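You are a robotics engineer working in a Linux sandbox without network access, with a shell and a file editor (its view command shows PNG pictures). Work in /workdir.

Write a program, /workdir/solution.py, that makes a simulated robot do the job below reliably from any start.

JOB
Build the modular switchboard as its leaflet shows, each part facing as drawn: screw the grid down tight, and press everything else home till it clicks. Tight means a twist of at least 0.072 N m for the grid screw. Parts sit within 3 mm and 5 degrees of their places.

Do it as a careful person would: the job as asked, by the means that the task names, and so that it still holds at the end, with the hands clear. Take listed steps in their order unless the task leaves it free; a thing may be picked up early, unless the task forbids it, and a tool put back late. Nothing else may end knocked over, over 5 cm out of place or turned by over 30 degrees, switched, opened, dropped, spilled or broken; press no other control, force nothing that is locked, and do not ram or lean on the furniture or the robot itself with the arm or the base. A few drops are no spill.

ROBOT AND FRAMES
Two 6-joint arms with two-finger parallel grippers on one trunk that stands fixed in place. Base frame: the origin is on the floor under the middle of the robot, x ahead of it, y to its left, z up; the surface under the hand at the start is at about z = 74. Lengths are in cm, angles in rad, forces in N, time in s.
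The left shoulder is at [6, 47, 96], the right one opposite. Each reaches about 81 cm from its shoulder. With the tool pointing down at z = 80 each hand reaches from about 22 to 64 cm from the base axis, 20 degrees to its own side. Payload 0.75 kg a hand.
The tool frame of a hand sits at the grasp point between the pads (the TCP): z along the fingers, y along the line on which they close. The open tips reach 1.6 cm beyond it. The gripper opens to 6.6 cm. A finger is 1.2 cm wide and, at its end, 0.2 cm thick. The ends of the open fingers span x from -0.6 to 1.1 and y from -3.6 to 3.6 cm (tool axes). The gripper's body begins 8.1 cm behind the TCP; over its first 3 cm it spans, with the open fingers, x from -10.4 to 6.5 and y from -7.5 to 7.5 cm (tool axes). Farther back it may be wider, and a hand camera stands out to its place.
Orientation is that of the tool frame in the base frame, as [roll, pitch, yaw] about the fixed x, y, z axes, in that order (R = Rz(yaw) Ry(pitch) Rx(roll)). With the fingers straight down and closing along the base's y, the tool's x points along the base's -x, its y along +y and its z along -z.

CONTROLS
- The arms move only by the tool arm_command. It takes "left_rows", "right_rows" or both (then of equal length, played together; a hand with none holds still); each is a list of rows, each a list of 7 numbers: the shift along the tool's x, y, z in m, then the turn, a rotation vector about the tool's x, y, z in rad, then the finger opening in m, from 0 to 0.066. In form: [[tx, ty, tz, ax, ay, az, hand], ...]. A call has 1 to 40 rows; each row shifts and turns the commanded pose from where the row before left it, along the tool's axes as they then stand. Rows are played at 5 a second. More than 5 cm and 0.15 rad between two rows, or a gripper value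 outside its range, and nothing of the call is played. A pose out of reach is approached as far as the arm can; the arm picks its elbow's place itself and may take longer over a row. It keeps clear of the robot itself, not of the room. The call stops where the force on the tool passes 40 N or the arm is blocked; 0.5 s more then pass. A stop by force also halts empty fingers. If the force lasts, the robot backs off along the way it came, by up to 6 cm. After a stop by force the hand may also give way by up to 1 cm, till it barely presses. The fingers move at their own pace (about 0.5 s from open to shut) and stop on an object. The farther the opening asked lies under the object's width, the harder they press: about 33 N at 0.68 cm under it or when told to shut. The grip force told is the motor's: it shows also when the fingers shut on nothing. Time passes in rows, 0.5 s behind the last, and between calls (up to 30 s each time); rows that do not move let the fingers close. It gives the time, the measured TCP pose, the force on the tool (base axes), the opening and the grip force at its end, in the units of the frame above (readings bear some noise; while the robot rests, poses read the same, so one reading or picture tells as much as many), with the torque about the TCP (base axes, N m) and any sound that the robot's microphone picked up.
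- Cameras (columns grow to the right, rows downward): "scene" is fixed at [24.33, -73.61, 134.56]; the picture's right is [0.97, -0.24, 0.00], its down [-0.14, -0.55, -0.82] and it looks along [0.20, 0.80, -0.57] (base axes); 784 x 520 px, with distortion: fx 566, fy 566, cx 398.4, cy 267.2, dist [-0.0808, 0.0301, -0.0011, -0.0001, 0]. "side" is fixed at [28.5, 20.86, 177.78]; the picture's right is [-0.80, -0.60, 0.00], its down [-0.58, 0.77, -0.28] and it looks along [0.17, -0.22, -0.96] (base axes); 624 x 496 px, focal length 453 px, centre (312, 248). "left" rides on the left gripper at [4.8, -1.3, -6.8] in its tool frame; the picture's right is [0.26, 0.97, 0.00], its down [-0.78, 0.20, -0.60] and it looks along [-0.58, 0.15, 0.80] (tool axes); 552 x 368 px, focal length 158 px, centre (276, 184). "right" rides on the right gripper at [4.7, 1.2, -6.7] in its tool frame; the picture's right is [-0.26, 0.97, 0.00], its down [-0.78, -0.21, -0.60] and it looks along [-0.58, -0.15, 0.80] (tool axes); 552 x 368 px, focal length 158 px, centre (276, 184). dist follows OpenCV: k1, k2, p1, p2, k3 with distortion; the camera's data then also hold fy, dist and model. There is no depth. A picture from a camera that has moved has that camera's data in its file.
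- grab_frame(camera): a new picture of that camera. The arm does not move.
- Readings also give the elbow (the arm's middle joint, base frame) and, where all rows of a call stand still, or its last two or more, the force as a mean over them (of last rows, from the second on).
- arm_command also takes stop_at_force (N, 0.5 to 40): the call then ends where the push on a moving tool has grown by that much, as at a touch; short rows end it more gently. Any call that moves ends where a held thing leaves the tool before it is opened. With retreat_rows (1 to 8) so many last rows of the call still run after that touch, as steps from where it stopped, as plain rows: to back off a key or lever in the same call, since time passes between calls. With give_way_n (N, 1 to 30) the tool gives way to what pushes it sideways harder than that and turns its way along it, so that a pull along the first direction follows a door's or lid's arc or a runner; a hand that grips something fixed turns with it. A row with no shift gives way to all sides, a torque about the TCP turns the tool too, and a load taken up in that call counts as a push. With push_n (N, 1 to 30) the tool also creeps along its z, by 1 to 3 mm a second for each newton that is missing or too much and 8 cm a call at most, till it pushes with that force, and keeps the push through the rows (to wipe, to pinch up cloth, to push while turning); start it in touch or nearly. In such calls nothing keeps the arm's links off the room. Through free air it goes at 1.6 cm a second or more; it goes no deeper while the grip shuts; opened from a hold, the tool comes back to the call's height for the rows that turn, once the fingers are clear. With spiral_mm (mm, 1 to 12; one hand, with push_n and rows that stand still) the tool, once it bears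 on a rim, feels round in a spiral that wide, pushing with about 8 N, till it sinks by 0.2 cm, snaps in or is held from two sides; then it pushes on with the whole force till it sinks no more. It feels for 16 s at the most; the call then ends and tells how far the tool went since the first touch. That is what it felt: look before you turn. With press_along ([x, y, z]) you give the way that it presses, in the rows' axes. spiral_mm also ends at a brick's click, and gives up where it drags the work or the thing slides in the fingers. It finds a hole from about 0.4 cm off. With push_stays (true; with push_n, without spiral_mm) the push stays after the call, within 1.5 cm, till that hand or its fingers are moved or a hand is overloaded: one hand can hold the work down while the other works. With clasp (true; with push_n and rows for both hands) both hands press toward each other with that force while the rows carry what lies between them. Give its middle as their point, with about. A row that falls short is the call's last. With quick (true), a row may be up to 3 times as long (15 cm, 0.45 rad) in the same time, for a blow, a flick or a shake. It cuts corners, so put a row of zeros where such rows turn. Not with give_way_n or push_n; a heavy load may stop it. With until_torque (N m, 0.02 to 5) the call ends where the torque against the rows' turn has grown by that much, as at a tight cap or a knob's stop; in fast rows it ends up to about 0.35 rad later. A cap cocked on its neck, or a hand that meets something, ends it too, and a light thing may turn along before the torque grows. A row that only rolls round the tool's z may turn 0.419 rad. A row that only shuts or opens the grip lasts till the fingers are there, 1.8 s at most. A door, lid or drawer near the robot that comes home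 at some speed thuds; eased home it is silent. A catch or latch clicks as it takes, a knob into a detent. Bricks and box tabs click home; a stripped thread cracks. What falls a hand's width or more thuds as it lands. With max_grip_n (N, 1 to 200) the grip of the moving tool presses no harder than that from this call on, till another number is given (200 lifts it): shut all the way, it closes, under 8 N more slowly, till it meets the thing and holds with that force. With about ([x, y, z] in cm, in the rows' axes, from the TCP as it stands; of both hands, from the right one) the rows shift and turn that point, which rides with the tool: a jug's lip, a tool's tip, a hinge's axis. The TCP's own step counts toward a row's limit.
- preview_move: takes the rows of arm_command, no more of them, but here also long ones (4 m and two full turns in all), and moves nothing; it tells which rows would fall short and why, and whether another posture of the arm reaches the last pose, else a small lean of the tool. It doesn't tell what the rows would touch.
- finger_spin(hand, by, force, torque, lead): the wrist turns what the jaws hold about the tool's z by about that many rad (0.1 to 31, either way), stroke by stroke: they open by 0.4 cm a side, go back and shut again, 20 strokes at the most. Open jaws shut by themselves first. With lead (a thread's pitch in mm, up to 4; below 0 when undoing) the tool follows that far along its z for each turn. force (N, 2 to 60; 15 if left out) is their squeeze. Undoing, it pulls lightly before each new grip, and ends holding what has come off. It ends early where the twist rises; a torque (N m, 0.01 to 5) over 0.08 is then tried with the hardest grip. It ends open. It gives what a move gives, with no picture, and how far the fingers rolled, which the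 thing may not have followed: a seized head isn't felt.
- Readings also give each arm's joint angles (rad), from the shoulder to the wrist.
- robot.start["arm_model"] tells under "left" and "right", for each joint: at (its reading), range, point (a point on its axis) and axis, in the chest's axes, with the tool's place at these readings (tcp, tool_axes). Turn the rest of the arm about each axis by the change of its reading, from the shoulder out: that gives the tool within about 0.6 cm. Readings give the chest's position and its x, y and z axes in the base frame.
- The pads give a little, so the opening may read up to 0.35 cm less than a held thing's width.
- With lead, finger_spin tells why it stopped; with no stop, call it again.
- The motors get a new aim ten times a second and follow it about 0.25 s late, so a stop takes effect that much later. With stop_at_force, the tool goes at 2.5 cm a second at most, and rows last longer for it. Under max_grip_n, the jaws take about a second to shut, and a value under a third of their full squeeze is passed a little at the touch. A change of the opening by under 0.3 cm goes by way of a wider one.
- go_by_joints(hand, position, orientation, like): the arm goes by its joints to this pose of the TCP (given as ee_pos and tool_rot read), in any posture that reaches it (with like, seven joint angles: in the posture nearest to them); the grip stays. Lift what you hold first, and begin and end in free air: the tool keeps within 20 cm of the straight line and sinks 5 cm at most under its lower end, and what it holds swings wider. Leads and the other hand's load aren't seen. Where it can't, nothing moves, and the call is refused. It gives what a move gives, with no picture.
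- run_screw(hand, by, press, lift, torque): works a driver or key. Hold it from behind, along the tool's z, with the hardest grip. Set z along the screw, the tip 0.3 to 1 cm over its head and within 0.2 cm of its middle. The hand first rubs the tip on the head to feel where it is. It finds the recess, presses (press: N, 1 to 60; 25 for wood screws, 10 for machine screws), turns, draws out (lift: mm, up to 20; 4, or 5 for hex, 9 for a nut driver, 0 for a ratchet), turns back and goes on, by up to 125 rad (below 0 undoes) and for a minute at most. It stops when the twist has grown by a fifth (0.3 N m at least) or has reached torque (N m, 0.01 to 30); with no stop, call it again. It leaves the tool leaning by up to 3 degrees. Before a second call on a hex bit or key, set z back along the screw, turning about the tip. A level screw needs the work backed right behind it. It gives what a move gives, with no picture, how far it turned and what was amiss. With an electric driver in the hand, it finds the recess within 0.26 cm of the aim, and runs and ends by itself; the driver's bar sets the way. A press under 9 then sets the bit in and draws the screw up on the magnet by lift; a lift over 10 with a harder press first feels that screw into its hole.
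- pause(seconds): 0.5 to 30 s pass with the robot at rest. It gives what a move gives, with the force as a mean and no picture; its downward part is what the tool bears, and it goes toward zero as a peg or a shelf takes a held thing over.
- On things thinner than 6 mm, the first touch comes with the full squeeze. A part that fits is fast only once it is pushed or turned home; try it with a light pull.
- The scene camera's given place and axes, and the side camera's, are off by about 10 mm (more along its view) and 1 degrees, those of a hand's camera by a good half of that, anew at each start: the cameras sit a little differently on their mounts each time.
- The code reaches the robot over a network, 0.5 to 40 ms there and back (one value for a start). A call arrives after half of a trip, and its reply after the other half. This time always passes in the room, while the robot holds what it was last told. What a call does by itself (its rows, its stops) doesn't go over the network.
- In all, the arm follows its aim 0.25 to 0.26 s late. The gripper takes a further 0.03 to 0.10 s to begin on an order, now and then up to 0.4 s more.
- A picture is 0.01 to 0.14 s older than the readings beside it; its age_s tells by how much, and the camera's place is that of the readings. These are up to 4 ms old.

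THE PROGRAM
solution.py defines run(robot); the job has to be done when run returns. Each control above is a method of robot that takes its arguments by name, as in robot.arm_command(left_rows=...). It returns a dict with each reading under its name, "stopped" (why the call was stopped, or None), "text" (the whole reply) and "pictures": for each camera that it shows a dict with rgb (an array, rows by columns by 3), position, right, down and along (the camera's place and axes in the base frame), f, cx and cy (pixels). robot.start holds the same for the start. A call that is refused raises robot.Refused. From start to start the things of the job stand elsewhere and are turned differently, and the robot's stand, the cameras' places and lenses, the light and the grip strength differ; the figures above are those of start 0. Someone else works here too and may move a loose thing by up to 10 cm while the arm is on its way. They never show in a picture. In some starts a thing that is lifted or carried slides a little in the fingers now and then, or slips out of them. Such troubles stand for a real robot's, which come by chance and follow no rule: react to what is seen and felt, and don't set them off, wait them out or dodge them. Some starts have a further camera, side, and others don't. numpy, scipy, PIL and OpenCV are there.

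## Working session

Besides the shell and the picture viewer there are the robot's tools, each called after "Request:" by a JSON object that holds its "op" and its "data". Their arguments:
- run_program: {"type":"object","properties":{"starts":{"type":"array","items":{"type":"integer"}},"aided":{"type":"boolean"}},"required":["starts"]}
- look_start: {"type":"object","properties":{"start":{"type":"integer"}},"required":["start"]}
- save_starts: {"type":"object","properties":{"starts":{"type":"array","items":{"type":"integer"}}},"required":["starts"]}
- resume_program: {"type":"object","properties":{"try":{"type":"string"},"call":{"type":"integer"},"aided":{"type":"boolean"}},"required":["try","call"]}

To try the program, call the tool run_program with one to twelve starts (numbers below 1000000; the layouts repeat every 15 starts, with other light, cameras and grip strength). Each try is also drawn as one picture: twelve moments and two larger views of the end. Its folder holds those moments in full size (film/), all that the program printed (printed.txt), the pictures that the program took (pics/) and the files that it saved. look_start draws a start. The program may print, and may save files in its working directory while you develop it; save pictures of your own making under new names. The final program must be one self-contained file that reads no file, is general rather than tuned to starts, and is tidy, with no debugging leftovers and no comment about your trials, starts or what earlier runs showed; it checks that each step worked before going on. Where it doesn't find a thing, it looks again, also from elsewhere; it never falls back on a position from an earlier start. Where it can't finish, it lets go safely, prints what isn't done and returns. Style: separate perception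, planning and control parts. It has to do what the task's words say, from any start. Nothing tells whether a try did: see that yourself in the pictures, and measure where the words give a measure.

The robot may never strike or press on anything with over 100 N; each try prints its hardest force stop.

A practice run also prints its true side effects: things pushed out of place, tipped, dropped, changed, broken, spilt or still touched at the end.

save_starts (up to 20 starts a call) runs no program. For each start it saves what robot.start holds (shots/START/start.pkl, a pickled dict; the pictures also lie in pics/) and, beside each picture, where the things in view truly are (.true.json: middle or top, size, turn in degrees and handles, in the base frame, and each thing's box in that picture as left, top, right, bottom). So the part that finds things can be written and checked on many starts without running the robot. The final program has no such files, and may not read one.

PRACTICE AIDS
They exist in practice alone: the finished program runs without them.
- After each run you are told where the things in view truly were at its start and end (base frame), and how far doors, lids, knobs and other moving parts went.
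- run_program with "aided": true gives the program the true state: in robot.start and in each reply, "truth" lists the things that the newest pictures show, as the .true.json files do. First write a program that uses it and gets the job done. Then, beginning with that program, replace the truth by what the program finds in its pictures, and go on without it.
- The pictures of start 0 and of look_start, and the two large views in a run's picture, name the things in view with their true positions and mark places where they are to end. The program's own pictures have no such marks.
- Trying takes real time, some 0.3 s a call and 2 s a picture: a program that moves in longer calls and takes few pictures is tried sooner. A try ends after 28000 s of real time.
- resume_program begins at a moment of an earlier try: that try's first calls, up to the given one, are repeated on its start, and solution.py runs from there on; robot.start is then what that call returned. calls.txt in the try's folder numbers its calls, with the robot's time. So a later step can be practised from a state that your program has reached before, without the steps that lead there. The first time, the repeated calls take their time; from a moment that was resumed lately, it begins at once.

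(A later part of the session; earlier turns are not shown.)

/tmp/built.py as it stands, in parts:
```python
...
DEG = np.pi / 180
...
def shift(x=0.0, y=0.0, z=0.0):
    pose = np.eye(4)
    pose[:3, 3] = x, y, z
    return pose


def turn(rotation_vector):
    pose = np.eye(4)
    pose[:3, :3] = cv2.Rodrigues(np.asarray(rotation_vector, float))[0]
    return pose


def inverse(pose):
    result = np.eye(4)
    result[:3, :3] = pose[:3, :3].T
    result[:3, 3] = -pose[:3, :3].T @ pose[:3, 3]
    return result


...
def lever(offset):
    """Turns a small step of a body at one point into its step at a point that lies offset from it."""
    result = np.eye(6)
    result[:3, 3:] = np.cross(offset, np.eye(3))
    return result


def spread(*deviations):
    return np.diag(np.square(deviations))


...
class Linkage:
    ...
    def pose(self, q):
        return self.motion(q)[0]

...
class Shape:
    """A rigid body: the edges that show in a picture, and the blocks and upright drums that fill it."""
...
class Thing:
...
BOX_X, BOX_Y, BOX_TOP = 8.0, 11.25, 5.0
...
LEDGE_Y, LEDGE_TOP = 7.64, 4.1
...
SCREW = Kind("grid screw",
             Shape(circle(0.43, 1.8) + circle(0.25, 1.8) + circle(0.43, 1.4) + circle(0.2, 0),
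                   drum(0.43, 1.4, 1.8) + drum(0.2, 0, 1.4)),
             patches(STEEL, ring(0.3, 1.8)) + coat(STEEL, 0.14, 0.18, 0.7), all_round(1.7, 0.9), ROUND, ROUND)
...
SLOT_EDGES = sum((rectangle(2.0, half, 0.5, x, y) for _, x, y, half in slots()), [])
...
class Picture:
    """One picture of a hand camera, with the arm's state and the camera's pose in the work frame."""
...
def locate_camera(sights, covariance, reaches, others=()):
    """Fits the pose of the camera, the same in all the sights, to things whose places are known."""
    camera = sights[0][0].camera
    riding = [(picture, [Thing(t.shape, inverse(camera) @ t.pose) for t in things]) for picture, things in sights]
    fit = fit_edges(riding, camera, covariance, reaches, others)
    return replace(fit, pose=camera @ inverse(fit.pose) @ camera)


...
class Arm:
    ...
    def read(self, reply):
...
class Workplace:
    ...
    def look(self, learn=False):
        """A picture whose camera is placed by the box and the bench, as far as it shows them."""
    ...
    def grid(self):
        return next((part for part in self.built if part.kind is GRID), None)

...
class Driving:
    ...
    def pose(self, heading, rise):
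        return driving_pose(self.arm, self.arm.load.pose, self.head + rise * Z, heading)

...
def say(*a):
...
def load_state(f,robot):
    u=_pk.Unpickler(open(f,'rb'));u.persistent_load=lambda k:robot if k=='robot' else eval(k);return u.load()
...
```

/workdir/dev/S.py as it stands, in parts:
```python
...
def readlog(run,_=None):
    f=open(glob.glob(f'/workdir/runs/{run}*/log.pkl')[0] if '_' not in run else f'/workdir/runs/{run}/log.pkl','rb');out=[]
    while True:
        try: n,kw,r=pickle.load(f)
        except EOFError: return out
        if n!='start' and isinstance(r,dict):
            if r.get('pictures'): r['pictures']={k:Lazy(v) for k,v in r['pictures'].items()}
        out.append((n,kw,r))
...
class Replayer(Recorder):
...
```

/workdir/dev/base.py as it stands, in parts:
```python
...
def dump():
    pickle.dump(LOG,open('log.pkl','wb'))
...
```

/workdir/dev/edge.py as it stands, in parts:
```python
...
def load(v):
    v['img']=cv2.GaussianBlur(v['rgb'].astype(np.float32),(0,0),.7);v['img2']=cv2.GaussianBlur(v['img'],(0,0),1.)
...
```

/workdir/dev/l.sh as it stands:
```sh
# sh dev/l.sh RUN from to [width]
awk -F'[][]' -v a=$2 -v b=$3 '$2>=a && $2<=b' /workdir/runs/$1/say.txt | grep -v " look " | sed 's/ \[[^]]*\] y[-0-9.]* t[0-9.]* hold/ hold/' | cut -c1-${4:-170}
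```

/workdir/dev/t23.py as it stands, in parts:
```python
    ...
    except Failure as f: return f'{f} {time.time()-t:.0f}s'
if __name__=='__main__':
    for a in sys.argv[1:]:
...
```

```bash
cd /workdir && for s in 75 83 78 79 89 86 85 82 77 87 88; do echo "$s: $(grep -E '^\[[0-9]+\] (grid <|SEAT (7|10) )' runs/067_start$s/say.txt | grep -B1 SEAT | grep 'grid <' | cut -c1-70 | tr '\n' ' ')"; done; sh dev/l.sh 067_start83 650 812 150 | grep -E "grid <" | awk 'NR%1==0' | cut -c1-60 | paste - - -; python3 -m dev.m . 067 2>&1 | awk 'length($0)>0' | head -5; sed -n 100,160p src/b_models.py
```

```text
75: [901] grid <2 3 -0|0.0 0.0 -0.2> 104 106 [0.01 0.01] [1222] grid <2 2 -1|-0.0 0.0 -0.3> 108 110 [0.01 0.02] 
83: [811] grid <2 -23 -0|-0.0 -0.0 -0.3> 99 101 [0.02 0.01] [1431] grid <1 -26 -0|-0.0 0.0 -0.4> 102 102 [0.01 0.02] 
78: [616] grid <-3 -1 -2|0.0 -0.0 0.0> 87 87 [0.01 0.01] [973] grid <-2 -3 -2|0.0 0.0 -0.1> 89 90 [0.01 0.02] 
79: [641] grid <-3 -1 1|-0.0 0.0 0.0> 88 88 [0.01 0.02] [891] grid <-2 -1 1|-0.0 0.0 0.0> 92 92 [0.01 0.02] 
89: [732] grid <-1 0 -0|0.0 -0.0 -0.2> 102 102 [0.01 0.01] [1021] grid <1 -1 -1|-0.0 0.0 -0.2> 104 105 [0.01 0.02] 
86: [840] grid <-4 -7 2|-0.0 0.0 0.0> 108 109 [0.01 0.02] [1160] grid <-4 -7 1|-0.0 0.0 0.0> 112 112 [0.01 0.02] 
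85: [694] grid <2 0 -0|-0.0 0.0 -0.2> 98 98 [0.01 0.02] [1036] grid <3 0 -1|-0.0 0.0 -0.2> 93 93 [0.01 0.02] 
82: [723] grid <1 4 -0|-0.0 0.0 -0.1> 104 105 [0.01 0.02] [1013] grid <1 4 -0|-0.0 0.0 -0.1> 104 105 [0.01 0.02] 
77: [769] grid <-8 -17 -1|-0.0 0.0 -0.0> 98 98 [0.01 0.02] [1026] grid <-7 -18 -2|-0.0 0.0 -0.0> 99 99 [0.01 0.02] 
87: [825] grid <-5 5 -1|-0.0 0.0 -0.0> 98 100 [0.01 0.02] [1039] grid <-4 5 -1|-0.0 0.0 -0.0> 98 99 [0.01 0.02] 
88: [787] grid <-3 -0 1|-0.0 0.0 0.0> 98 99 [0.01 0.02] [1138] grid <-3 -0 1|-0.0 0.0 0.0> 101 101 [0.01 0.02] 
[656] grid <-9 -18 -1|-0.0 0.0 -0.1> 96 97 [0.01 0.02]	[662] grid <-8 3 -1|0.0 0.0 0.1> 34 34 [0.02 0.28]	[664] grid <-7 3 -0|0.0 0.0 0.1> 31 32 [0.02 0.32]
[666] grid <-6 2 -0|0.0 0.0 0.1> 30 32 [0.02 0.35]	[668] grid <-6 3 -1|0.0 0.0 0.1> 31 32 [0.02 0.32]	[670] grid <-6 3 -1|0.0 0.0 0.0> 31 32 [0.02 0.31]
[672] grid <-6 3 -1|0.0 0.0 0.0> 31 32 [0.02 0.31]	[674] grid <-5 3 -1|0.0 0.0 0.1> 31 32 [0.02 0.31]	[676] grid <-5 3 -0|0.0 0.0 0.1> 31 32 [0.02 0.33]
[678] grid <-5 3 -1|0.0 0.0 0.1> 31 32 [0.02 0.32]	[687] grid <-4 -16 -0|-0.0 -0.0 -0.1> 100 100 [0.01 0.01]	[693] grid <-3 3 -0|0.0 0.0 0.0> 34 34 [0.02 0.28]
[695] grid <-3 2 -1|0.0 0.0 0.0> 31 31 [0.02 0.25]	[697] grid <-2 2 -0|0.0 0.0 -0.0> 31 32 [0.02 0.35]	[699] grid <-2 2 -0|0.0 0.0 -0.0> 31 32 [0.02 0.35]
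[701] grid <-2 2 -0|0.0 0.0 0.0> 30 32 [0.02 0.35]	[703] grid <-2 2 -0|0.0 0.0 -0.0> 31 32 [0.02 0.35]	[705] grid <-2 2 -0|0.0 0.0 -0.0> 31 32 [0.02 0.35]
[707] grid <-1 2 -0|0.0 0.0 -0.0> 31 32 [0.02 0.35]	[709] grid <-2 2 -0|0.0 0.0 -0.0> 30 32 [0.02 0.36]	[718] grid <-1 -19 -1|-0.0 -0.0 -0.2> 100 100 [0.01 0.01]
[724] grid <-0 2 -0|0.0 0.0 -0.1> 30 32 [0.02 0.33]	[726] grid <0 2 -0|0.0 0.0 -0.1> 29 30 [0.02 0.37]	[728] grid <0 2 -0|0.0 0.0 -0.1> 28 30 [0.02 0.42]
[730] grid <1 2 -0|0.0 0.0 -0.1> 27 30 [0.02 0.41]	[732] grid <1 2 -0|0.0 -0.0 -0.1> 27 30 [0.02 0.4 ]	[734] grid <1 1 -0|0.0 0.0 -0.1> 29 30 [0.02 0.22]
[736] grid <1 2 -0|0.0 0.0 -0.1> 29 30 [0.02 0.34]	[738] grid <1 2 -0|0.0 -0.0 -0.1> 28 30 [0.02 0.37]	[740] grid <1 2 -0|0.0 0.0 -0.1> 28 30 [0.02 0.38]
[749] grid <0 -21 -0|-0.0 -0.0 -0.3> 97 99 [0.01 0.01]	[755] grid <1 3 -0|0.0 0.0 -0.1> 31 32 [0.02 0.28]	[757] grid <2 2 -0|0.0 0.0 -0.1> 31 31 [0.02 0.35]
[759] grid <2 2 -0|0.0 -0.0 -0.1> 28 30 [0.02 0.36]	[761] grid <2 2 -0|0.0 -0.0 -0.1> 27 30 [0.02 0.39]	[763] grid <2 2 -0|0.0 -0.0 -0.1> 27 30 [0.02 0.4 ]
[765] grid <2 2 -0|0.0 -0.0 -0.1> 29 30 [0.02 0.38]	[767] grid <2 2 -0|0.0 -0.0 -0.1> 27 30 [0.02 0.4 ]	[769] grid <2 2 -0|0.0 -0.0 -0.1> 28 30 [0.02 0.39]
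[771] grid <2 2 -0|0.0 -0.0 -0.1> 27 30 [0.02 0.39]	[780] grid <1 -22 -0|-0.0 -0.0 -0.3> 98 100 [0.02 0.01]	[786] grid <2 3 -0|0.0 -0.0 -0.1> 31 32 [0.02 0.27]
[788] grid <2 2 -0|0.0 -0.0 -0.1> 27 30 [0.02 0.38]	[790] grid <3 2 -0|0.0 -0.0 -0.1> 28 30 [0.02 0.39]	[792] grid <3 2 -0|0.0 -0.0 -0.1> 28 30 [0.02 0.4 ]
[794] grid <3 2 -0|0.0 -0.0 -0.1> 28 30 [0.02 0.41]	[796] grid <3 2 -0|0.0 -0.0 -0.1> 28 30 [0.02 0.41]	[798] grid <3 2 -0|0.0 -0.0 -0.1> 28 30 [0.02 0.4 ]
[800] grid <2 1 -0|0.0 -0.0 -0.0> 30 30 [0.02 0.23]	[802] grid <3 2 -0|0.0 -0.0 -0.0> 28 30 [0.02 0.39]	[811] grid <2 -23 -0|-0.0 -0.0 -0.3> 99 101 [0.02 0.01]
75 [135] 1 blue (r18R) (r5R) (r6R) (r6R) (r27 y-90 t36) lo43 lo20 lo18 *snap pu-10 of<2|0.1,-0.1>
75 [254] 2 green (r8 y90 t18) F:stopped_on_its_way (r6 y90 t18) F:stopped_on_its_way (r7 y90 t18) lo61 lo36 lo18 *snap pu1 of<4|0.2,0.3>
75 [382] 3 module (l2 y-90 t24) lo79 lo133 lo89 lo147 lo69 lo64 of<62|0.1,-1.5> of<6|-0.2,0.2>
75 [1222] 10 amber (r5R) (r11R) (l6 y-90 t30) lo181 lo165 lo75 *snap pu12 of<4|0.8,0.5>
75 [1299] 11 white (r11R) (l6 y-90 t36) lo190 lo162 lo16 *snap pu-2 of<3|1.4,-0.1>


def both(make):
    return make(-1) + make(1)


@dataclass(eq=False)
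class Thing:
    shape: Shape
    pose: np.ndarray = field(default_factory=shift)

    def distance(self, points):
        return self.shape.distance(apply(inverse(self.pose), points))

    def meets(self, eye, points, margin=0.0):
        back = inverse(self.pose)
        return self.shape.meets(apply(back, eye), apply(back, points), margin)

    @property
    def middle(self):
        return apply(self.pose, self.shape.middle)


MAT_HEIGHT = 75.2
MAT_X, MAT_Y = (-12.0, 20.18), (-40.56, 39.55)
TABLE_Z, TABLE_FRONT = -1.2, -15.18
BOX_X, BOX_Y, BOX_TOP = 8.0, 11.25, 5.0
INNER_X, INNER_Y, FLOOR = 7.13, 10.38, 0.66
LEDGE_Y, LEDGE_TOP = 7.64, 4.1
BAR_X, PEG_Y, SCREW_Y, ROW_X, PITCH = 3.0, 2.8, 9.0, 3.35, 2.25

BOX = Shape(
    rectangle(BOX_X, BOX_Y, BOX_TOP) + rectangle(INNER_X, INNER_Y, BOX_TOP) + rectangle(INNER_X, LEDGE_Y, FLOOR)
    + rectangle(INNER_X, LEDGE_Y, LEDGE_TOP)[::2] + both(lambda s: rectangle(0.6, 2.0, FLOOR, s * BAR_X)),
    block(BOX_X, BOX_Y, 0, FLOOR)
    + both(lambda s: span((s * INNER_X, s * BOX_X), (-BOX_Y, BOX_Y), (0, BOX_TOP))
           + span((-BOX_X, BOX_X), (s * INNER_Y, s * BOX_Y), (0, BOX_TOP))
           + span((-INNER_X, INNER_X), (s * LEDGE_Y, s * INNER_Y), (0, LEDGE_TOP))))

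RIM = Shape(rectangle(BOX_X - 0.02, BOX_Y - 0.01, BOX_TOP - 0.013))  # the outline of the box's rounded top edge

BENCH = Shape(
    [((MAT_X[0], MAT_Y[0], 0), (MAT_X[0], MAT_Y[1], 0)), ((MAT_X[1], MAT_Y[0], 0), (MAT_X[1], -10, 0)),
     ((TABLE_FRONT, -60, TABLE_Z), (TABLE_FRONT, 40, TABLE_Z))] + [((MAT_X[0], y, 0), (17, y, 0)) for y in MAT_Y],
    span(MAT_X, MAT_Y, (TABLE_Z, 0)) + span((TABLE_FRONT, 28), (-90, 43), (-5, TABLE_Z)))

RACK_TOP, HOLDER_FLOOR = 2.2, 0.5
CHOCKS = both(lambda s: block(0.65, 4.6, 0, 0.9, 8.65 * s) + block(4.1, 0.65, 0, 0.9, 0, 11.9 * s))
RACK_PLACES = [(-4, 27, RACK_TOP), (11.6, 27, RACK_TOP)]
RACKS = both(lambda s: sum((block(5.8, 1.0, 0, z, x, y + 8.5 * s) for x, y, z in RACK_PLACES), []))
DRIVER_REST = sum((block(0.3, 0.6, 0, 0.8, x, y) for x in (13.4, 17.2) for y in (-6.5, 8.07)), [])
HOLDER = block(1.0, 3.0, 0, HOLDER_FLOOR, 15.7, -30.4) + both(lambda s: block(0.3, 3.0, 0, 1.3, 15.7 + 0.7 * s, -30.4))
PEGS = sum((drum(0.25, FLOOR, FLOOR + 0.8, x, y) for x in (-BAR_X, BAR_X) for y in (-PEG_Y, PEG_Y)), [])
FITTINGS = Shape(solids=CHOCKS + RACKS + DRIVER_REST + HOLDER + PEGS)

ROOM = Shape(solids=span((MAT_X[1] - 0.2, 22), (-90, 43), (0, 2.1)) + span((21, 28), (-90, 43), (0, 4.5))
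             + span((27, 35), (-120, 90), (0, 90)) + span((-12, 20), (-62, -42.6), (TABLE_Z, 1.3))
             + span((-12, 20), (-100, -62), (0, 8)) + span((20, 28), (-100, -55), (0, 36))
             + sum((span((20.9 + 0.6 * step, 28), (-21, 21), (4, 9 + 5 * step)) for step in range(6)), []))
CLUTTER = Shape(solids=span((TABLE_FRONT, MAT_X[1]), (-42, 42), (0, 4.5)))  # where any loose part may stand
SNAG = Shape(solids=drum(0.3, -1.5, 0.1))
```

```bash
cd /workdir && sh dev/l.sh 067_start83 650 720 150 | grep -E "nudge|PLAN|0.01 0.0" ; sh dev/l.sh 067_start77 600 770 150 | grep -E "nudge|PLAN|0.01 0.0" | awk '/nudge/{n++; if(n%3) next} {print}'; cat > /tmp/a.py <<'E'
from dev.S import *
for run in ('067_start83','067_start77','067_start86'):
    LG=readlog(run);last=None
    for i,(n,kw,r) in enumerate(LG):
        if isinstance(r,dict) and r.get('truth') and i>300:
            T={t['name']:t for t in r['truth']}
            g=T.get('grey module grid');b=T.get('wooden wall box')
            if g and b:
                s=(tuple(g['centre'][:2]),g['yaw'],tuple(b['centre'][:2]),b['yaw'])
                if s!=last: print(run,i,s)
                last=s
E
python3 - < /tmp/a.py | tail -40
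```

```text
[656] grid <-9 -18 -1|-0.0 0.0 -0.1> 96 97 [0.01 0.02]
[665] nudge <-8 -22 -0|0.0 0.0 -0.1> <12 -5 4|-0.0 0.1 -0.1> [-13.2 10.5 9. ]
[667] nudge <-8 -24 -0|0.0 0.0 -0.1> <13 -5 3|-0.0 0.1 -0.1> [-6.9 5.8 10.8]
[669] nudge <-7 -24 -0|0.0 0.0 -0.1> <13 -5 4|-0.0 0.1 -0.1> [-4.5 4.5 10.1]
[671] nudge <-7 -24 -0|0.0 0.0 -0.2> <13 -5 4|-0.0 0.1 -0.1> [-4. 3.6 10.2]
[673] nudge <-7 -24 -0|0.0 0.0 -0.2> <13 -5 4|-0.0 0.1 -0.1> [-4.2 3.9 10.4]
[675] nudge <-7 -24 -0|0.0 0.0 -0.2> <13 -6 4|-0.0 0.1 -0.1> [-3.7 3.9 9.9]
[677] nudge <-7 -25 -0|0.0 0.0 -0.1> <14 -6 4|-0.0 -0.0 -0.1> [-4.2 4. 10.2]
[679] nudge <-7 -25 -0|0.0 0.0 -0.1> <15 -6 1|0.2 0.2 -0.2> [-6.5 5.5 10.8]
[687] grid <-4 -16 -0|-0.0 -0.0 -0.1> 100 100 [0.01 0.01]
[696] nudge <-3 -25 -0|0.0 0.0 -0.2> <14 -7 0|-0.3 -0.2 -0.1> [2.1 -0.4 9.8]
[698] nudge <-2 -23 -0|0.0 0.0 -0.2> <14 -8 -1|-0.3 -0.2 -0.1> [-4.4 3.5 10.2]
[700] nudge <-2 -24 -0|0.0 0.0 -0.2> <14 -8 0|-0.2 -0.3 -0.0> [-5. 4.4 8.8]
[702] nudge <-2 -24 -0|0.0 0.0 -0.2> <14 -9 0|-0.2 -0.2 -0.0> [-3.9 3.8 8.8]
[704] nudge <-2 -25 -0|0.0 0.0 -0.2> <14 -9 0|-0.2 -0.2 -0.0> [-2.7 2.7 8.8]
[706] nudge <-2 -25 -0|0.0 0.0 -0.2> <14 -9 0|-0.2 -0.2 0.0> [-3.1 2.3 7.6]
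[708] nudge <-2 -25 -0|0.0 0.0 -0.2> <14 -9 0|-0.2 -0.2 0.0> [-3.6 1. 8.9]
[710] nudge <-2 -25 -0|0.0 0.0 -0.2> <14 -9 0|-0.2 -0.2 0.0> [-3.2 1.9 8.5]
[718] grid <-1 -19 -1|-0.0 -0.0 -0.2> 100 100 [0.01 0.01]
[615] grid <-3 -10 -1|-0.0 0.0 0.0> 91 91 [0.01 0.02]
[627] grid <-4 1 0|0.0 0.0 0.1> 36 41 [0.01 0.09]
[628] nudge <-5 -6 0|0.0 0.0 0.1> <15 6 11|-0.3 -0.3 -0.5> [-4.8 5.4 0.8]
[629] grid <1 4 0|0.0 0.0 -0.1> 37 42 [0.01 0.09]
[633] grid <6 3 -0|0.0 -0.0 0.1> 37 42 [0.01 0.09]
[634] nudge <5 -6 -0|0.0 -0.0 0.1> <18 5 10|-0.4 -0.1 -0.3> [5.7 -7.1 0.2]
[645] grid <2 -19 -1|-0.0 0.0 -0.0> 95 97 [0.01 0.02]
[656] nudge <3 -16 -0|-0.0 0.0 -0.0> <2 4 2|0.0 -0.0 0.0> [6.3 -8.8 -4.7]
[662] nudge <3 -15 -0|-0.0 0.0 -0.0> <1 4 3|-0.1 -0.1 0.1> [7. -8.4 -6.3]
[668] nudge <2 -15 0|-0.0 0.0 -0.0> <0 4 4|-0.1 -0.1 0.1> [4.5 -6.4 -6.5]
[676] grid <1 -17 -1|-0.0 0.0 0.0> 96 98 [0.01 0.02]
[689] nudge <-5 -15 -0|0.0 0.0 -0.0> <-9 -1 -3|-0.1 -0.0 0.0> [3.7 -4.9 0.4]
[695] nudge <-10 -19 0|0.0 0.0 -0.1> <-11 -1 -2|-0.1 0.1 -0.1> [5. -6.1 -0.2]
[707] grid <-10 -17 -1|-0.0 0.0 -0.0> 96 98 [0.01 0.02]
[713] grid <-8 6 -0|0.0 0.0 0.1> 38 44 [0.01 0.09]
[716] nudge <-8 -15 -0|0.0 0.0 -0.0> <-1 2 -2|0.0 -0.0 0.0> [1.8 -3.2 6.7]
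[722] nudge <-8 -15 -0|0.0 0.0 -0.0> <-1 2 -2|0.0 -0.2 0.0> [0.6 -3.1 5.1]
[728] nudge <-6 -14 -0|-0.0 0.0 -0.0> <4 2 -2|-0.1 -0.2 -0.1> [1.8 -2.3 5.6]
[738] grid <-0 -17 -1|-0.0 0.0 -0.1> 96 97 [0.01 0.02]
[749] nudge <2 -17 0|-0.0 0.0 -0.2> <-8 3 -1|-0.1 0.2 0.1> [2.7 -4.4 -6.8]
[755] nudge <-6 -13 -0|-0.0 0.0 -0.0> <-9 4 0|-0.1 -0.0 0.0> [4.2 -5.3 1.2]
[761] nudge <-8 -14 0|-0.0 0.0 -0.1> <-8 4 -1|-0.1 0.1 0.0> [1.3 -1.4 1.6]
[769] grid <-8 -17 -1|-0.0 0.0 -0.0> 98 98 [0.01 0.02]
[769] PLAN driver -14.54 [15.46 -9.63 0.59] [[-1. 0. -0.09] [15.78 0. 1.73]] [0.61 1.09 0.74 -0.06 1.23 2.19]
067_start83 301 ((50.2, 1.9), -90.0, (50.2, 2.0), -90.0)
067_start83 1816 ((50.3, 1.9), -90.0, (50.3, 1.9), -90.0)
```

```bash
cd /workdir && sed -n 205,335p src/b_models.py; grep -n "class Replayer" -A22 dev/S.py; grep -n "def load_state" -A8 dev/S.py
```

```text
    points += [lattice([-2.7, 0, 3], np.linspace(-1, 1, 7) * max(5.3, opening / 2 + 4.2), [-8.1, -11]),
               lattice([-3.5, 3.5], [-3.5, 3.5], [-15, -19, -23]),
               lattice([-10.4, -8, -6], [-2.3, 0, 2.3], [-9.5, -13.5]),
               mount[:3, 3] + lattice([-0.6, 0.6, 1.8], [-1.2, 0, 1.2], [0.5, -2])]
    points = np.concatenate(points)
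    return points, np.interp(-points[:, 2], [-1, 4.5, 8], [0, 0.08, 0.7])


# Colours of level faces, as logarithms against the mat (lightness, red over blue, green over both), and their leeway.
WHITE = (0.95, 0.48, 0.00, 0.18, 0.09, 0.04)
CREAM = (0.83, 0.70, 0.05, 0.20, 0.10, 0.04)
SLATE = (0.79, 0.37, 0.00, 0.25, 0.10, 0.04)
STEEL = (0.50, 0.48, 0.00, 0.55, 0.14, 0.04)
GREY = (0.47, 0.45, 0.00, 0.27, 0.09, 0.04)
BLACK = (-0.35, 0.40, 0.00, 0.40, 0.20, 0.06)
CRIMSON = (0.05, 1.50, -0.44, 0.50, 0.60, 0.20)
ORANGE = (0.15, 2.10, 0.25, 0.40, 0.70, 0.25)
YELLOW = (0.74, 1.60, 0.47, 0.30, 0.45, 0.20)
BRASS = (0.30, 1.30, 0.25, 0.50, 0.50, 0.16)
GREEN = (-0.10, 0.44, 0.50, 0.30, 0.20, 0.18)
LIME = (0.42, 0.45, 0.41, 0.35, 0.20, 0.18)
RUBBER = (0.00, 0.53, 0.00, 0.45, 0.20, 0.06)
BLUE = (0.08, -0.30, -0.09, 0.35, 0.25, 0.05)


def patches(colour, points, normal=Z):
    return [(*point, *normal, *colour) for point in points]


def coat(colour, half_x, half_y, z):
    """Patches on the four upright faces of a block."""
    return both(lambda s: patches(colour, [(s * half_x, 0.7 * half_y, z)], s * X)
                + patches(colour, [(0, s * half_y, z)], s * Y))


@dataclass(eq=False)
class Kind:
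    """A kind of part. Its frame lies in the middle of its foot and is the work frame's way round when built in."""
    name: str
    shape: Shape
    patches: list  # spots whose colours tell it from other kinds: point, normal, colour
    grips: list  # the point between the pads, the line on which they close, the width there
    outlines: int  # in how many turns about its z it has the same outline
    symmetry: int  # in how many of them it is the same altogether

    @property
    def plate(self):
        return self.shape.high[0] > 6

    def turns(self, count):
        return [turn(2 * np.pi * i / count * Z) for i in range(count)]


class Part(Thing):
    def __init__(self, kind, pose):
        super().__init__(kind.shape, pose)
        self.kind = kind
        self.evidence = 0.0  # the log odds that it faces this way and not the other, where only a small sign tells
        self.inspected = False

    @property
    def exposed(self):
        """Whether it is small and stands outside the box, where a touch would topple it."""
        return self.shape.radius < 6 and (abs(self.pose[:2, 3]) > [BOX_X, BOX_Y]).any()


CAP_FOOT, CAP_TOP, ROUND = 2.3, 3.5, 12


def module(name, slots, colour, marks, edges=(), solids=(), symmetry=1):
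    cap, body = slots * PITCH / 2 - 0.015, slots * PITCH / 2 - 0.215
    shape = Shape([*frame(1.92, body, 0, CAP_FOOT), *frame(2.25, cap, CAP_FOOT, CAP_TOP), *edges],
                  [*block(1.92, body, 0, CAP_FOOT), *block(2.25, cap, CAP_FOOT, CAP_TOP), *solids])
    spots = marks + coat(colour, 2.25, cap, 2.9) + coat(BLACK, 1.92, body, 0.8) + patches(BLACK, [(0, 0, 0)], -Z)
    grips = [((0, 0, z), line, width) for z in (3.0, 3.4, 2.6) for line, width in ((X, 4.5), (Y, 2 * cap))]
    return Kind(name, shape, spots, grips, 2 * slots, symmetry)


def switch(name, colour):
    plate = block(1.92, 0.9, CAP_TOP, 3.63) + block(0.6, 0.9, CAP_TOP, 3.75, 1.3) + block(0.3, 0.9, CAP_TOP, 3.83, 1.6)
    marks = patches(WHITE, [(-0.9, 0, 3.63)]) + patches(colour, [(0.3, 0, 3.65), (1.1, 0, 3.75)])
    return module(name, 1, colour, marks, solids=plate)


def bar(name, colour):
    shape = Shape(frame(0.9, 3.5, 0, 1) + frame(0.39, 2.07, 1, 1.35) + both(lambda s: circle(0.27, 1, 0, s * PEG_Y)),
                  block(0.9, 3.5, 0, 1) + block(0.39, 2.07, 1, 1.35))
    spots = (patches(colour, lattice([-0.6, 0.6], [-2.45, 2.45], [1])) + coat(colour, 0.9, 3.5, 0.5)
             + patches(BRASS, lattice([0], [-1, 0, 1], [1.35])) + patches(colour, lattice([0], [-2, -1, 0, 1, 2], [0]), -Z))
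    grips = ([((0, y, 0.8), X, 1.8) for y in (0, -2.2, 2.2)] + [((0, y, 0.5), Z, 1.0) for y in (-3, 3)]
             + [((0, y, 1.6), X, 0.78) for y in (0, -1.3, 1.3)])
    return Kind(name, shape, spots, grips, 2, 2)


def ring(radius, z, angles=(0, 90, 180, 270)):
    return [(radius * np.cos(angle * DEG), radius * np.sin(angle * DEG), z) for angle in angles]


def all_round(height, width):
    return [((0, 0, height), line, width) for line in ring(1, 0, range(0, 180, 30))]


FAN_DOTS = ring(1.76, CAP_TOP, (-120, -60, 0))
SOCKET_HOLES = [(1.16, 0, CAP_TOP), (-0.75, 0.96, CAP_TOP), (-0.75, -0.96, CAP_TOP)]
ROCKER = switch("white rocker switch", WHITE)
RED, BELL = switch("red power switch", CRIMSON), switch("grey bell push", GREY)
BLANK = module("cream blank", 1, CREAM, patches(CREAM, lattice([-1.2, 0, 1.2], [0], [CAP_TOP])), symmetry=2)
AMBER = module("amber indicator", 1, WHITE,
               patches(ORANGE, ring(0.6, 3.6, (0, 180))) + patches(WHITE, ring(1.8, CAP_TOP, (0, 180))), symmetry=2)
FAN = module("fan regulator", 2, WHITE, patches(BLUE, FAN_DOTS[:2]) + patches(WHITE, SOCKET_HOLES),
             sum((circle(r, z, x, y) for r, (x, y, z) in zip((0.26, 0.22, 0.18), FAN_DOTS)), []), drum(0.3, CAP_TOP, 4.5))
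SOCKET = module("socket", 2, WHITE, patches(BLACK, SOCKET_HOLES) + patches(WHITE, ring(1.2, CAP_TOP, (60, -60))),
                sum((circle(r, z, x, y) for r, (x, y, z) in zip((0.39, 0.31, 0.31), SOCKET_HOLES)), []))
BLUE_BAR, GREEN_BAR = bar("blue neutral bar", BLUE), bar("green earth bar", GREEN)
SCREW = Kind("grid screw",
             Shape(circle(0.43, 1.8) + circle(0.25, 1.8) + circle(0.43, 1.4) + circle(0.2, 0),
                   drum(0.43, 1.4, 1.8) + drum(0.2, 0, 1.4)),
             patches(STEEL, ring(0.3, 1.8)) + coat(STEEL, 0.14, 0.18, 0.7), all_round(1.7, 0.9), ROUND, ROUND)
SCREW_LYING = shift(y=0.9, z=0.2) @ turn(80.6 * DEG * X)
KNOB = Kind("regulator knob", Shape(circle(1.35, 0) + circle(1.33, 1.35) + circle(0.94, 1.48), drum(1.35, 0, 1.35)),
            patches(STEEL, ring(0.5, 1.48)) + patches(BLACK, ring(1.17, 1.35)) + patches(BLACK, ring(0.8, 0), -Z),
            all_round(0.95, 2.7), ROUND, ROUND)
HANDLE = 15.5  # from the screwdriver's tip to where the fingers hold it
DRIVER = Kind("screwdriver", Shape(
    circle(0.25, 1.55) + circle(1.25, 12.75) + circle(1.6, 18.75),
    drum(0.25, 0.4, 10.3) + drum(1.26, 10.7, 12.75) + drum(1.45, 13.4, 14.2) + drum(1.6, 14.8, 19.4)
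    + block(0.05, 0.05, 0, 0.4) + block(0.85, 0.85, 10.3, 20.4)),
    [patch for spoke in ring(1, 0, range(0, 360, 45)) for colour, radius, z in ((LIME, 1.26, 12), (RUBBER, 1.6, 17))
     for patch in patches(colour, [radius * np.array(spoke) + z * Z], spoke)], [], ROUND, ROUND)
DRIVER_LYING = shift(z=1.45) @ turn(-87 * DEG * X) @ shift(z=-HANDLE)
DRIVER_RESTING = shift(15.3, HANDLE - 9.7) @ DRIVER_LYING
149:class Replayer(Recorder):
150-    class Refused(Exception): pass
151-    def __init__(s,LG,i): s.LG,s.i=LG,i;s.start=LG[0][2];s.truth=None;s.moved=0;s.last=LG[i][2]
152-    def __getattr__(s,name):
153-        def call(**kw):
154-            s.i+=1
155-            if s.i>=len(s.LG) or s.LG[s.i][0]!=name: raise Done(s.i)
156-            r=s.LG[s.i][2]
157-            if isinstance(r,str): raise s.Refused(r)
158-            if r.get('truth'): s.truth=r['truth']
159-            return r
160-        return call
161-def seat_calls(run):
162-    return {int(l.split()[2]):int(l[1:l.index(']')]) for l in open(f'/workdir/runs/{run}/say.txt') if ' SEAT ' in l}
163-def snaps(run,tag=None,calls=None):
164-    """(call, tag, builder, picture, extra) as dumped by snap() in a run"""
165-    LG=readlog(run);f=open(f'/workdir/runs/{run}/snaps.pkl','rb')
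166-    while True:
167-        try: i,t,blob=pickle.load(f)
168-        except EOFError: return
169-        if (tag and t!=tag) or (calls is not None and i not in calls): continue
170-        R=Replayer(LG,i-1);u=pickle.Unpickler(io.BytesIO(blob));u.persistent_load=lambda k:R if k=='robot' else None if k=='none' else eval(k);J,x=u.load()
171-        p=J.arm.picture();p.raw=LG[i][2]['pictures'][J.arm.side]['rgb'];p.truth=R.truth;p.origin=origin(J.arm);R.i-=1
```

```bash
cd /workdir && sed -n 336,408p src/b_models.py; grep -n "load_state" -A10 dev/*.py | grep -A10 "def load_state" | head -14; grep -n "def restored" -A25 dev/harness.py; grep -n "def checkpoint" -A22 dev/harness.py
```

```text
ROWS = {ROW_X: [AMBER, ROCKER, ROCKER, ROCKER, FAN], -ROW_X: [RED, SOCKET, BLANK, ROCKER, BELL]}
MODULES = sum(ROWS.values(), [])


def slots():
    """Each module's kind, the middle of its slot in the grid and half the slot's width."""
    for x, kinds in ROWS.items():
        y = 3 * PITCH
        for kind in kinds:
            half = round(2 * kind.shape.high[1] / PITCH) * PITCH / 2
            yield kind, x, y - half, half - 0.135
            y -= 2 * half


SLOT_EDGES = sum((rectangle(2.0, half, 0.5, x, y) for _, x, y, half in slots()), [])
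GRID = Kind("module grid", Shape(
    rectangle(7.01, 10.28, 0.5) + both(lambda s: circle(0.24, 0.5, 0, s * SCREW_Y)) + SLOT_EDGES,
    block(1.35, 10.26, 0, 0.5) + both(lambda s: span((s * 5.35, s * 7), (-10.26, 10.26), (0, 0.5))
                                      + span((-7, 7), (s * 6.615, s * 10.26), (0, 0.5)))
    + sum((block(2.1, 0.135, 0, 0.5, x, y + half + 0.135) for _, x, y, half in slots() if y < 5), [])),
    patches(SLATE, lattice([-4, 4], [-8.5, 8.5], [0.5])) + patches(YELLOW, [(0, 0, 0.5)]),
    [((0, PITCH / 2, 0.1), X, 2.7), ((0, -PITCH / 2, 0.1), X, 2.7)], 2, 1)
COVER = Kind("cover plate", Shape(
    frame(8.2, 11.6, 0, 0.7) + both(lambda s: rectangle(2.31, 6.81, 0.7, s * ROW_X)),
    block(1.04, 11.6, 0, 0.7) + both(lambda s: span((s * 5.66, s * 8.2), (-11.6, 11.6), (0, 0.7))
                                     + span((-8.2, 8.2), (s * 6.81, s * 11.6), (0, 0.7)))),
    patches(WHITE, lattice([-7, 0, 7], [-9, 0, 9], [0.7])), [((0, 0, 0.8), X, 2.08)], 2, 2)


def lying_poses(kind):
    """The ways in which a part can rest on a level plane, other than upright."""
    if kind in (SCREW, DRIVER):
        return [SCREW_LYING if kind is SCREW else DRIVER_LYING]
    poses = []
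    for rotation in (np.pi * X, np.pi / 2 * X, np.pi / 2 * Y)[:2 + (kind.outlines == 2)]:
        corners = apply(turn(rotation), kind.shape.edges.reshape(-1, 3))
        middle = (corners.min(0) + corners.max(0)) / 2
        poses.append(shift(-middle[0], -middle[1], -corners[:, 2].min()) @ turn(rotation))
    return poses


@dataclass(eq=False)
class Seat:
    """The place of one part in the switchboard."""
    kind: Kind
    pose: np.ndarray
    entry: float  # how high over its seat the part meets the rim that guides it
    release: float  # how high over its seat the fingers may let it go
    force: float  # what it takes to make it click, in N; zero where nothing clicks
    part: Part = None
    turned: float = 0.0  # how far the fingers have spun a screw
    done: bool = False


GRID_TOP, MODULE_FOOT, SCREW_FOOT = 4.6, 2.4, 3.2
FACE = MODULE_FOOT + CAP_TOP
FULL_ROWS = Shape(  # all ten modules together, without the hairlines between like colours
    both(lambda s: rectangle(2.25, 6.735, FACE, s * ROW_X))
    + [((-ROW_X - 2.25, i * PITCH, FACE), (-ROW_X + 2.25, i * PITCH, FACE)) for i in (-2, -1, 0, 2)]
    + sum((circle(0.26 - 0.04 * i, FACE, ROW_X + x, y - 2 * PITCH) for i, (x, y, _) in enumerate(FAN_DOTS)), []),
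    both(lambda s: block(2.25, 6.735, GRID_TOP, FACE, s * ROW_X)))


def leaflet():
    """The seats in the order of the leaflet's steps."""
    return [Seat(BLUE_BAR, shift(BAR_X, 0, FLOOR), 0.8, 0.1, 10),
            Seat(GREEN_BAR, shift(-BAR_X, 0, FLOOR), 0.8, 0.1, 10),
            Seat(GRID, shift(z=LEDGE_TOP), BOX_TOP - LEDGE_TOP, 0, 0),
            *(Seat(SCREW, shift(0, y, SCREW_FOOT), GRID_TOP - SCREW_FOOT, 0.45, 0) for y in (-SCREW_Y, SCREW_Y)),
            *(Seat(kind, shift(x, y, MODULE_FOOT), GRID_TOP - MODULE_FOOT, 0.15, 15 if kind in (AMBER, BLANK) else 8)
              for kind, x, y, _ in slots()),
            Seat(COVER, shift(z=BOX_TOP), FACE - BOX_TOP, 0.62, 10),
            Seat(KNOB, shift(ROW_X, -2 * PITCH, FACE), 1.0, 0.2, 7)]
dev/harness.py:69:def load_state(f,robot):
dev/harness.py-70-    u=_pk.Unpickler(open(f,'rb'));u.persistent_load=lambda k:robot if k=='robot' else eval(k);return u.load()
dev/harness.py-71-def checkpoint(J):
dev/harness.py-72-    i=J.progress
dev/harness.py-73-    if 'n' not in OPT: OPT['n']=start_number(J.arms[0].robot) if isinstance(OPT.get('skip'),dict) else None
dev/harness.py-74-    sk=OPT.get('skip',())
dev/harness.py-75-    if i in (sk.get(OPT['n'],()) if isinstance(sk,dict) else sk): return False
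dev/harness.py-76-    say('SEAT',i,J.steps()[i][0],'call',J.arms[0].robot.moved,'t',J.arms[0].robot.last['clock'])
dev/harness.py-77-    with open(f'state{i}.pkl','wb') as f: _P(f).dump(J)
dev/harness.py-78-    if i>=OPT.get('until',99): raise SystemError('until')
dev/harness.py-79-    return True
88:def restored(robot):
89-    if robot.start['clock']>1:
90-        def far(f):
91-            J=load_state(f,robot);q=[a.q for a in J.arms]
92-            for a in J.arms: a.read(robot.start)
93-            return length(np.ravel(q)-np.ravel([a.q for a in J.arms]))
94-        f=min(sum((_glob.glob('/workdir/runs/'+g) for g in OPT['state'].split()),[]),key=far);say('from',f,far(f))
95-        J=load_state(f,robot);J.__class__=Job
96-        if 'keep_out' not in J.__dict__:
97-            J.keep_out=[];J.driver_home=shift(15.25,5.8)@DRIVER_LYING;J.loose.append(Part(DRIVER,J.driver_home));n=sum(s.done for s in J.seats);J.progress=n+1+3*(n>5)
98-        J.__dict__.setdefault('dice',np.random.default_rng(0));J.sounds=collections.Counter()
99-        for a in J.arms: a.read(robot.start);a.on_reply=J.heed;a.way=a.q[None]
100-        for s,t in zip(J.seats,leaflet()): s.entry,s.release,s.force,s.pose=t.entry,t.release,t.force,t.pose
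101-        J.lost=[];J.snags=[];J.progress=OPT.get('progress',J.progress)
102-        return J
103-_take=Builder.take
104-def _take_and_drop(J,part,carry):
105-    _take(J,part,carry);OPT.setdefault('dice',np.random.default_rng(int(abs(J.arms[0].robot.start['left_ee_pos'][0])*1000)+OPT.get('seed',0)))
106-    if OPT['dice'].random()<OPT.get('drop',0) and part.kind not in OPT.setdefault('dropped',[]): OPT['armed']=J.arm.width;OPT['dropped'].append(part.kind)
107-Builder.take=_take_and_drop
108-_run=globals().get('run')
109-def run(robot):
110-    _SAY[0]='say.txt';t=_time.time();c=_time.process_time();R=Recorder(robot)
111-    try: globals().get('experiment',_run)(R)
112-    except SystemError as e: say(e)
113-    except Exception: say(_tb.format_exc());print(_tb.format_exc()[-400:])
71:def checkpoint(J):
72-    i=J.progress
73-    if 'n' not in OPT: OPT['n']=start_number(J.arms[0].robot) if isinstance(OPT.get('skip'),dict) else None
74-    sk=OPT.get('skip',())
75-    if i in (sk.get(OPT['n'],()) if isinstance(sk,dict) else sk): return False
76-    say('SEAT',i,J.steps()[i][0],'call',J.arms[0].robot.moved,'t',J.arms[0].robot.last['clock'])
77-    with open(f'state{i}.pkl','wb') as f: _P(f).dump(J)
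78-    if i>=OPT.get('until',99): raise SystemError('until')
79-    return True
80-def screws_truth(J,new=False):
81-    R=J.arms[0].robot
82-    if not R.truth or (new and not OPT.get('watch')): return ''
83-    if new: J.arm.picture();snap('obs',J,J.arms[0].tool@J.arms[0].load.pose)
84-    return [(t['yaw'],t['centre'][2]) for t in R.truth if t['name']=='grid screw' and t['centre'][2]>78]
85-def start_number(robot):
86-    for f in _glob.glob('/workdir/shots/*/pics/*scene.json'):
87-        if length(np.subtract(_json.load(open(f))['position'],robot.start['pictures']['scene']['position']))<.02: return int(f.split('/')[3])
88-def restored(robot):
89-    if robot.start['clock']>1:
90-        def far(f):
91-            J=load_state(f,robot);q=[a.q for a in J.arms]
92-            for a in J.arms: a.read(robot.start)
93-            return length(np.ravel(q)-np.ravel([a.q for a in J.arms]))
```

```bash
cd /workdir && cat > dev/t40.py <<'E'
from dev.S import *
import dev.S as S,re,copy;S._SAY[0]=''
def sets(run):
    L=open(f'runs/{run}/say.txt').read().splitlines();LG=readlog(run)
    try: R=Replayer(LG,0);J=load_state(f'runs/{run}/state6.pkl',R)
    except FileNotFoundError: return
    J.snags=[]
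    for k,l in enumerate(L):
        if '] grid <' in l and ' look ' in L[k-1] and ' look ' in L[k-2]:
            ps=[]
            for m in L[k-2:k]:
                i=int(m[1:m.index(']')]);side=m.split()[2];J.arm=J.arms[side=='right']
                for a in J.arms: a.read(LG[i-1][2] if isinstance(LG[i-1][2],dict) else LG[i-2][2])
                R.i=i-1;ps.append(J.look())
            yield i,l,J,ps
            v=re.findall(r'-?[\d.]+',l[l.index('<'):]);J.grid.pose=shift(float(v[0])/100,float(v[1])/100,LEDGE_TOP)@turn(float(v[5])*DEG*Z)
if __name__=='__main__':
  out=[]
  for run in sys.argv[1:]:
    for i,l,J,ps in sets(run): out.append((run,i,l,J.grid.pose.copy(),[p.pose for p in J.built if p.kind is SCREW],[(np.uint8(np.round(p.rgb)),p.focal,p.opening,p.mount,p.camera) for p in ps]))
  pickle.dump(out,open('/tmp/grids.pkl','wb'));print(len(out))
E
time python3 -m dev.t40 $(ls runs | grep -E "^06[47]_") 2>&1 | tail -3
cat > /tmp/a.py <<'E'
from dev.S import *
import dev.S as S;S._SAY[0]=''
def pics(d):
    o=[]
    for rgb,f,w,m,c in d:
        p=Picture(dict(rgb=rgb,f=f,cx=276,cy=184),None,w,m,c);p.rgb=np.float32(rgb);o.append(p)
    return o
slots=Thing(Shape(SLOT_EDGES),shift(z=LEDGE_TOP))
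for run,i,l,gp,sp,d in pickle.load(open('/tmp/grids.pkl','rb')):
    if run[-2:] not in('83','77','86') or run[:3]!='067': continue
    txt=''
    for p in pics(d):
        c=p.camera;ab=lever(p.eye-BOX_TOP*Z);doubt=ab@spread(.1,.1,.1,.01,.01,.01)@ab.T
        for y in(-.15,0,.15):
            p.camera=shift(0,-y)@c;f=locate_camera([(p,[slots])],doubt,(3,2,2),[]);o=(c@inverse(f.pose)@shift(z=4.6))[:3,3]
            txt+=f' {o[1]*100:4.0f}:{f.score:.2f}'
        txt+=' |'
    print(run[-2:],l[:24],txt)
E
python3 - < /tmp/a.py
```

```text
81
77 [615] grid <-3 -10 -1|-0    -7:0.77   -6:0.77   19:0.58 |   -9:0.78   -9:0.78   17:0.52 |
77 [645] grid <2 -19 -1|-0.   -15:0.57   10:0.77   10:0.77 |  -17:0.52    8:0.77    9:0.77 |
77 [676] grid <1 -17 -1|-0.   -15:0.57   11:0.77   11:0.77 |  -16:0.53   10:0.78   10:0.78 |
77 [707] grid <-10 -17 -1|-   -13:0.57   12:0.77   13:0.77 |  -15:0.53   10:0.78   10:0.78 |
77 [738] grid <-0 -17 -1|-0   -14:0.57   11:0.77   11:0.77 |  -17:0.52    9:0.77    9:0.77 |
77 [769] grid <-8 -17 -1|-0   -14:0.57   11:0.77   12:0.77 |  -15:0.51   11:0.77   11:0.77 |
77 [1026] grid <-7 -18 -2|-   -14:0.57   12:0.78   12:0.78 |  -16:0.52   10:0.77   10:0.77 |
83 [656] grid <-9 -18 -1|-0   -13:0.63   12:0.80   13:0.80 |  -13:0.54   13:0.79   13:0.79 |
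83 [687] grid <-4 -16 -0|-0   -16:0.58    7:0.78   10:0.78 |  -17:0.56    8:0.78    8:0.78 |
83 [718] grid <-1 -19 -1|-0   -22:0.58    1:0.78   18:0.53 |  -21:0.55    4:0.79    4:0.79 |
83 [749] grid <0 -21 -0|-0.    -3:0.78   -2:0.78   24:0.61 |    2:0.79    2:0.79    2:0.79 |
83 [780] grid <1 -22 -0|-0.    -6:0.78   -5:0.79   21:0.62 |    1:0.79    1:0.79    1:0.79 |
83 [811] grid <2 -23 -0|-0.    -6:0.78   -6:0.78   21:0.60 |   -0:0.78    0:0.78    0:0.78 |
83 [1431] grid <1 -26 -0|-0     0:0.80    0:0.80    1:0.80 |  -19:0.49    1:0.79    1:0.79 |
86 [685] grid <-4 -10 1|-0.    -9:0.80   -8:0.80   16:0.63 |  -10:0.80   -9:0.80   15:0.60 |
86 [716] grid <-3 -9 1|-0.0   -10:0.79   -9:0.79   15:0.61 |   -9:0.80   -8:0.80   16:0.60 |
86 [747] grid <-4 -9 1|-0.0    -8:0.80   -6:0.80   18:0.62 |   -8:0.80   -7:0.80   17:0.60 |
86 [778] grid <-5 -8 2|-0.0    -7:0.80   -6:0.80   19:0.61 |   -8:0.80   -8:0.81   17:0.61 |
86 [809] grid <-4 -8 1|-0.0    -8:0.80   -7:0.80   17:0.62 |   -8:0.79   -7:0.79   17:0.59 |
86 [840] grid <-4 -7 2|-0.0    -7:0.80   -6:0.80   19:0.62 |   -7:0.79   -7:0.79   18:0.59 |
86 [1160] grid <-4 -7 1|-0.    -7:0.80   -6:0.80   19:0.60 |   -7:0.80   -7:0.80   18:0.60 |
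real	0m20.800s
user	0m14.866s
sys	0m4.808s
```

```bash
cd /workdir && sh dev/l.sh 067_start86 655 750 150 | grep -E "nudge|PLAN|0.01 0.0[12]|slack|proud|stroke|!" ; for s in 75 79 89 85 82 87 88; do echo $s; awk '/SEAT 6/,/SEAT 7/' runs/067_start$s/say.txt | grep -E "0.0[12] 0.0[12]\]" | cut -d' ' -f3,4 | tr '\n' ' '; done
```

```text
[659] stroke [-0.04 -0.02 -0.04] 4.49 True w 0.63 -1.1 -0.44 [(153.0, 79.3), (20.0, 79.4)]
[663] ! w 1.43 stopped in row 4 (left hand): the arm was blocked (hand on something outside)
[669] proud 0.0 [0.04 -0.06 -0.01]
[677] slack 0.78 [(122.0, 79.3), (21.0, 79.4)]
[685] grid <-4 -10 1|-0.0 0.0 0.1> 106 107 [0.01 0.02]
[694] nudge <-4 -9 0|-0.0 0.0 0.1> <-2 2 2|-0.1 -0.1 -0.1> [-3.1 2.3 2.3]
[696] nudge <-4 -8 0|-0.0 0.0 0.1> <-1 2 1|0.1 0.2 -0.1> [-6.4 4.1 1.2]
[698] nudge <-4 -8 0|-0.0 0.0 0.1> <-1 2 2|0.1 0.1 -0.1> [3.5 -3.5 -0.4]
[700] nudge <-4 -8 0|-0.0 0.0 0.1> <-1 2 1|0.1 -0.1 -0.1> [2.7 -2.6 2. ]
[702] nudge <-4 -8 0|-0.0 0.0 0.1> <0 2 1|-0.1 -0.1 -0.1> [0.7 -0.6 6. ]
[704] nudge <-4 -8 0|-0.0 0.0 0.1> <-0 2 1|0.1 0.1 -0.1> [-5.9 4.7 1.7]
[706] nudge <-5 -8 0|-0.0 0.0 0.1> <-0 2 1|0.1 0.1 -0.1> [4.2 -3.8 -0.1]
[708] nudge <-5 -8 0|-0.0 0.0 0.1> <-1 2 1|0.1 0.1 -0.1> [5.2 -4.2 -0.2]
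[716] grid <-3 -9 1|-0.0 0.0 -0.0> 106 107 [0.01 0.02]
[725] nudge <-5 -3 0|-0.0 0.0 0.0> <5 8 9|-0.0 0.1 -0.3> [-2.7 2.1 -3.6]
[727] nudge <-6 -1 0|-0.0 0.0 0.0> <7 9 10|-0.0 0.1 -0.3> [-0.7 0.5 -4.8]
[729] nudge <-6 -0 0|-0.0 0.0 -0.1> <7 9 12|-0.0 0.1 -0.3> [0.7 0.9 -3.3]
[731] nudge <-5 -0 0|-0.0 0.0 -0.1> <9 7 10|-0.1 -0.0 -0.1> [2.3 -2.7 -2.2]
[733] nudge <-5 -2 0|-0.0 0.0 0.1> <5 9 9|-0.0 0.1 -0.3> [-5.6 3.4 -2.4]
[735] nudge <-4 -0 0|-0.0 0.0 -0.1> <5 8 10|0.1 0.0 -0.4> [1.5 -1.7 -5.7]
[737] nudge <-5 -1 0|-0.0 0.0 0.0> <5 8 10|0.1 0.0 -0.4> [5.5 -4.9 -3.7]
[739] nudge <-5 -1 0|-0.0 0.0 0.1> <5 8 11|0.1 0.0 -0.4> [5.1 -4. -4.7]
[747] grid <-4 -9 1|-0.0 0.0 0.0> 107 107 [0.01 0.02]
75
<8 7 <-5 3 <5 -0 <6 3 <2 3 79
<-9 -8 <-5 -4 <7 -7 <-3 -1 89
<-2 -6 <-4 -1 <-4 -1 <-4 -0 <-1 0 85
<-3 -5 <-2 1 <-7 -3 <-10 -7 <2 0 82
<3 4 <0 5 <1 5 <3 4 <1 4 87
<-6 -8 <-3 -1 <2 5 <8 3 <-5 5 88
<-9 -5 <-3 -0 
```

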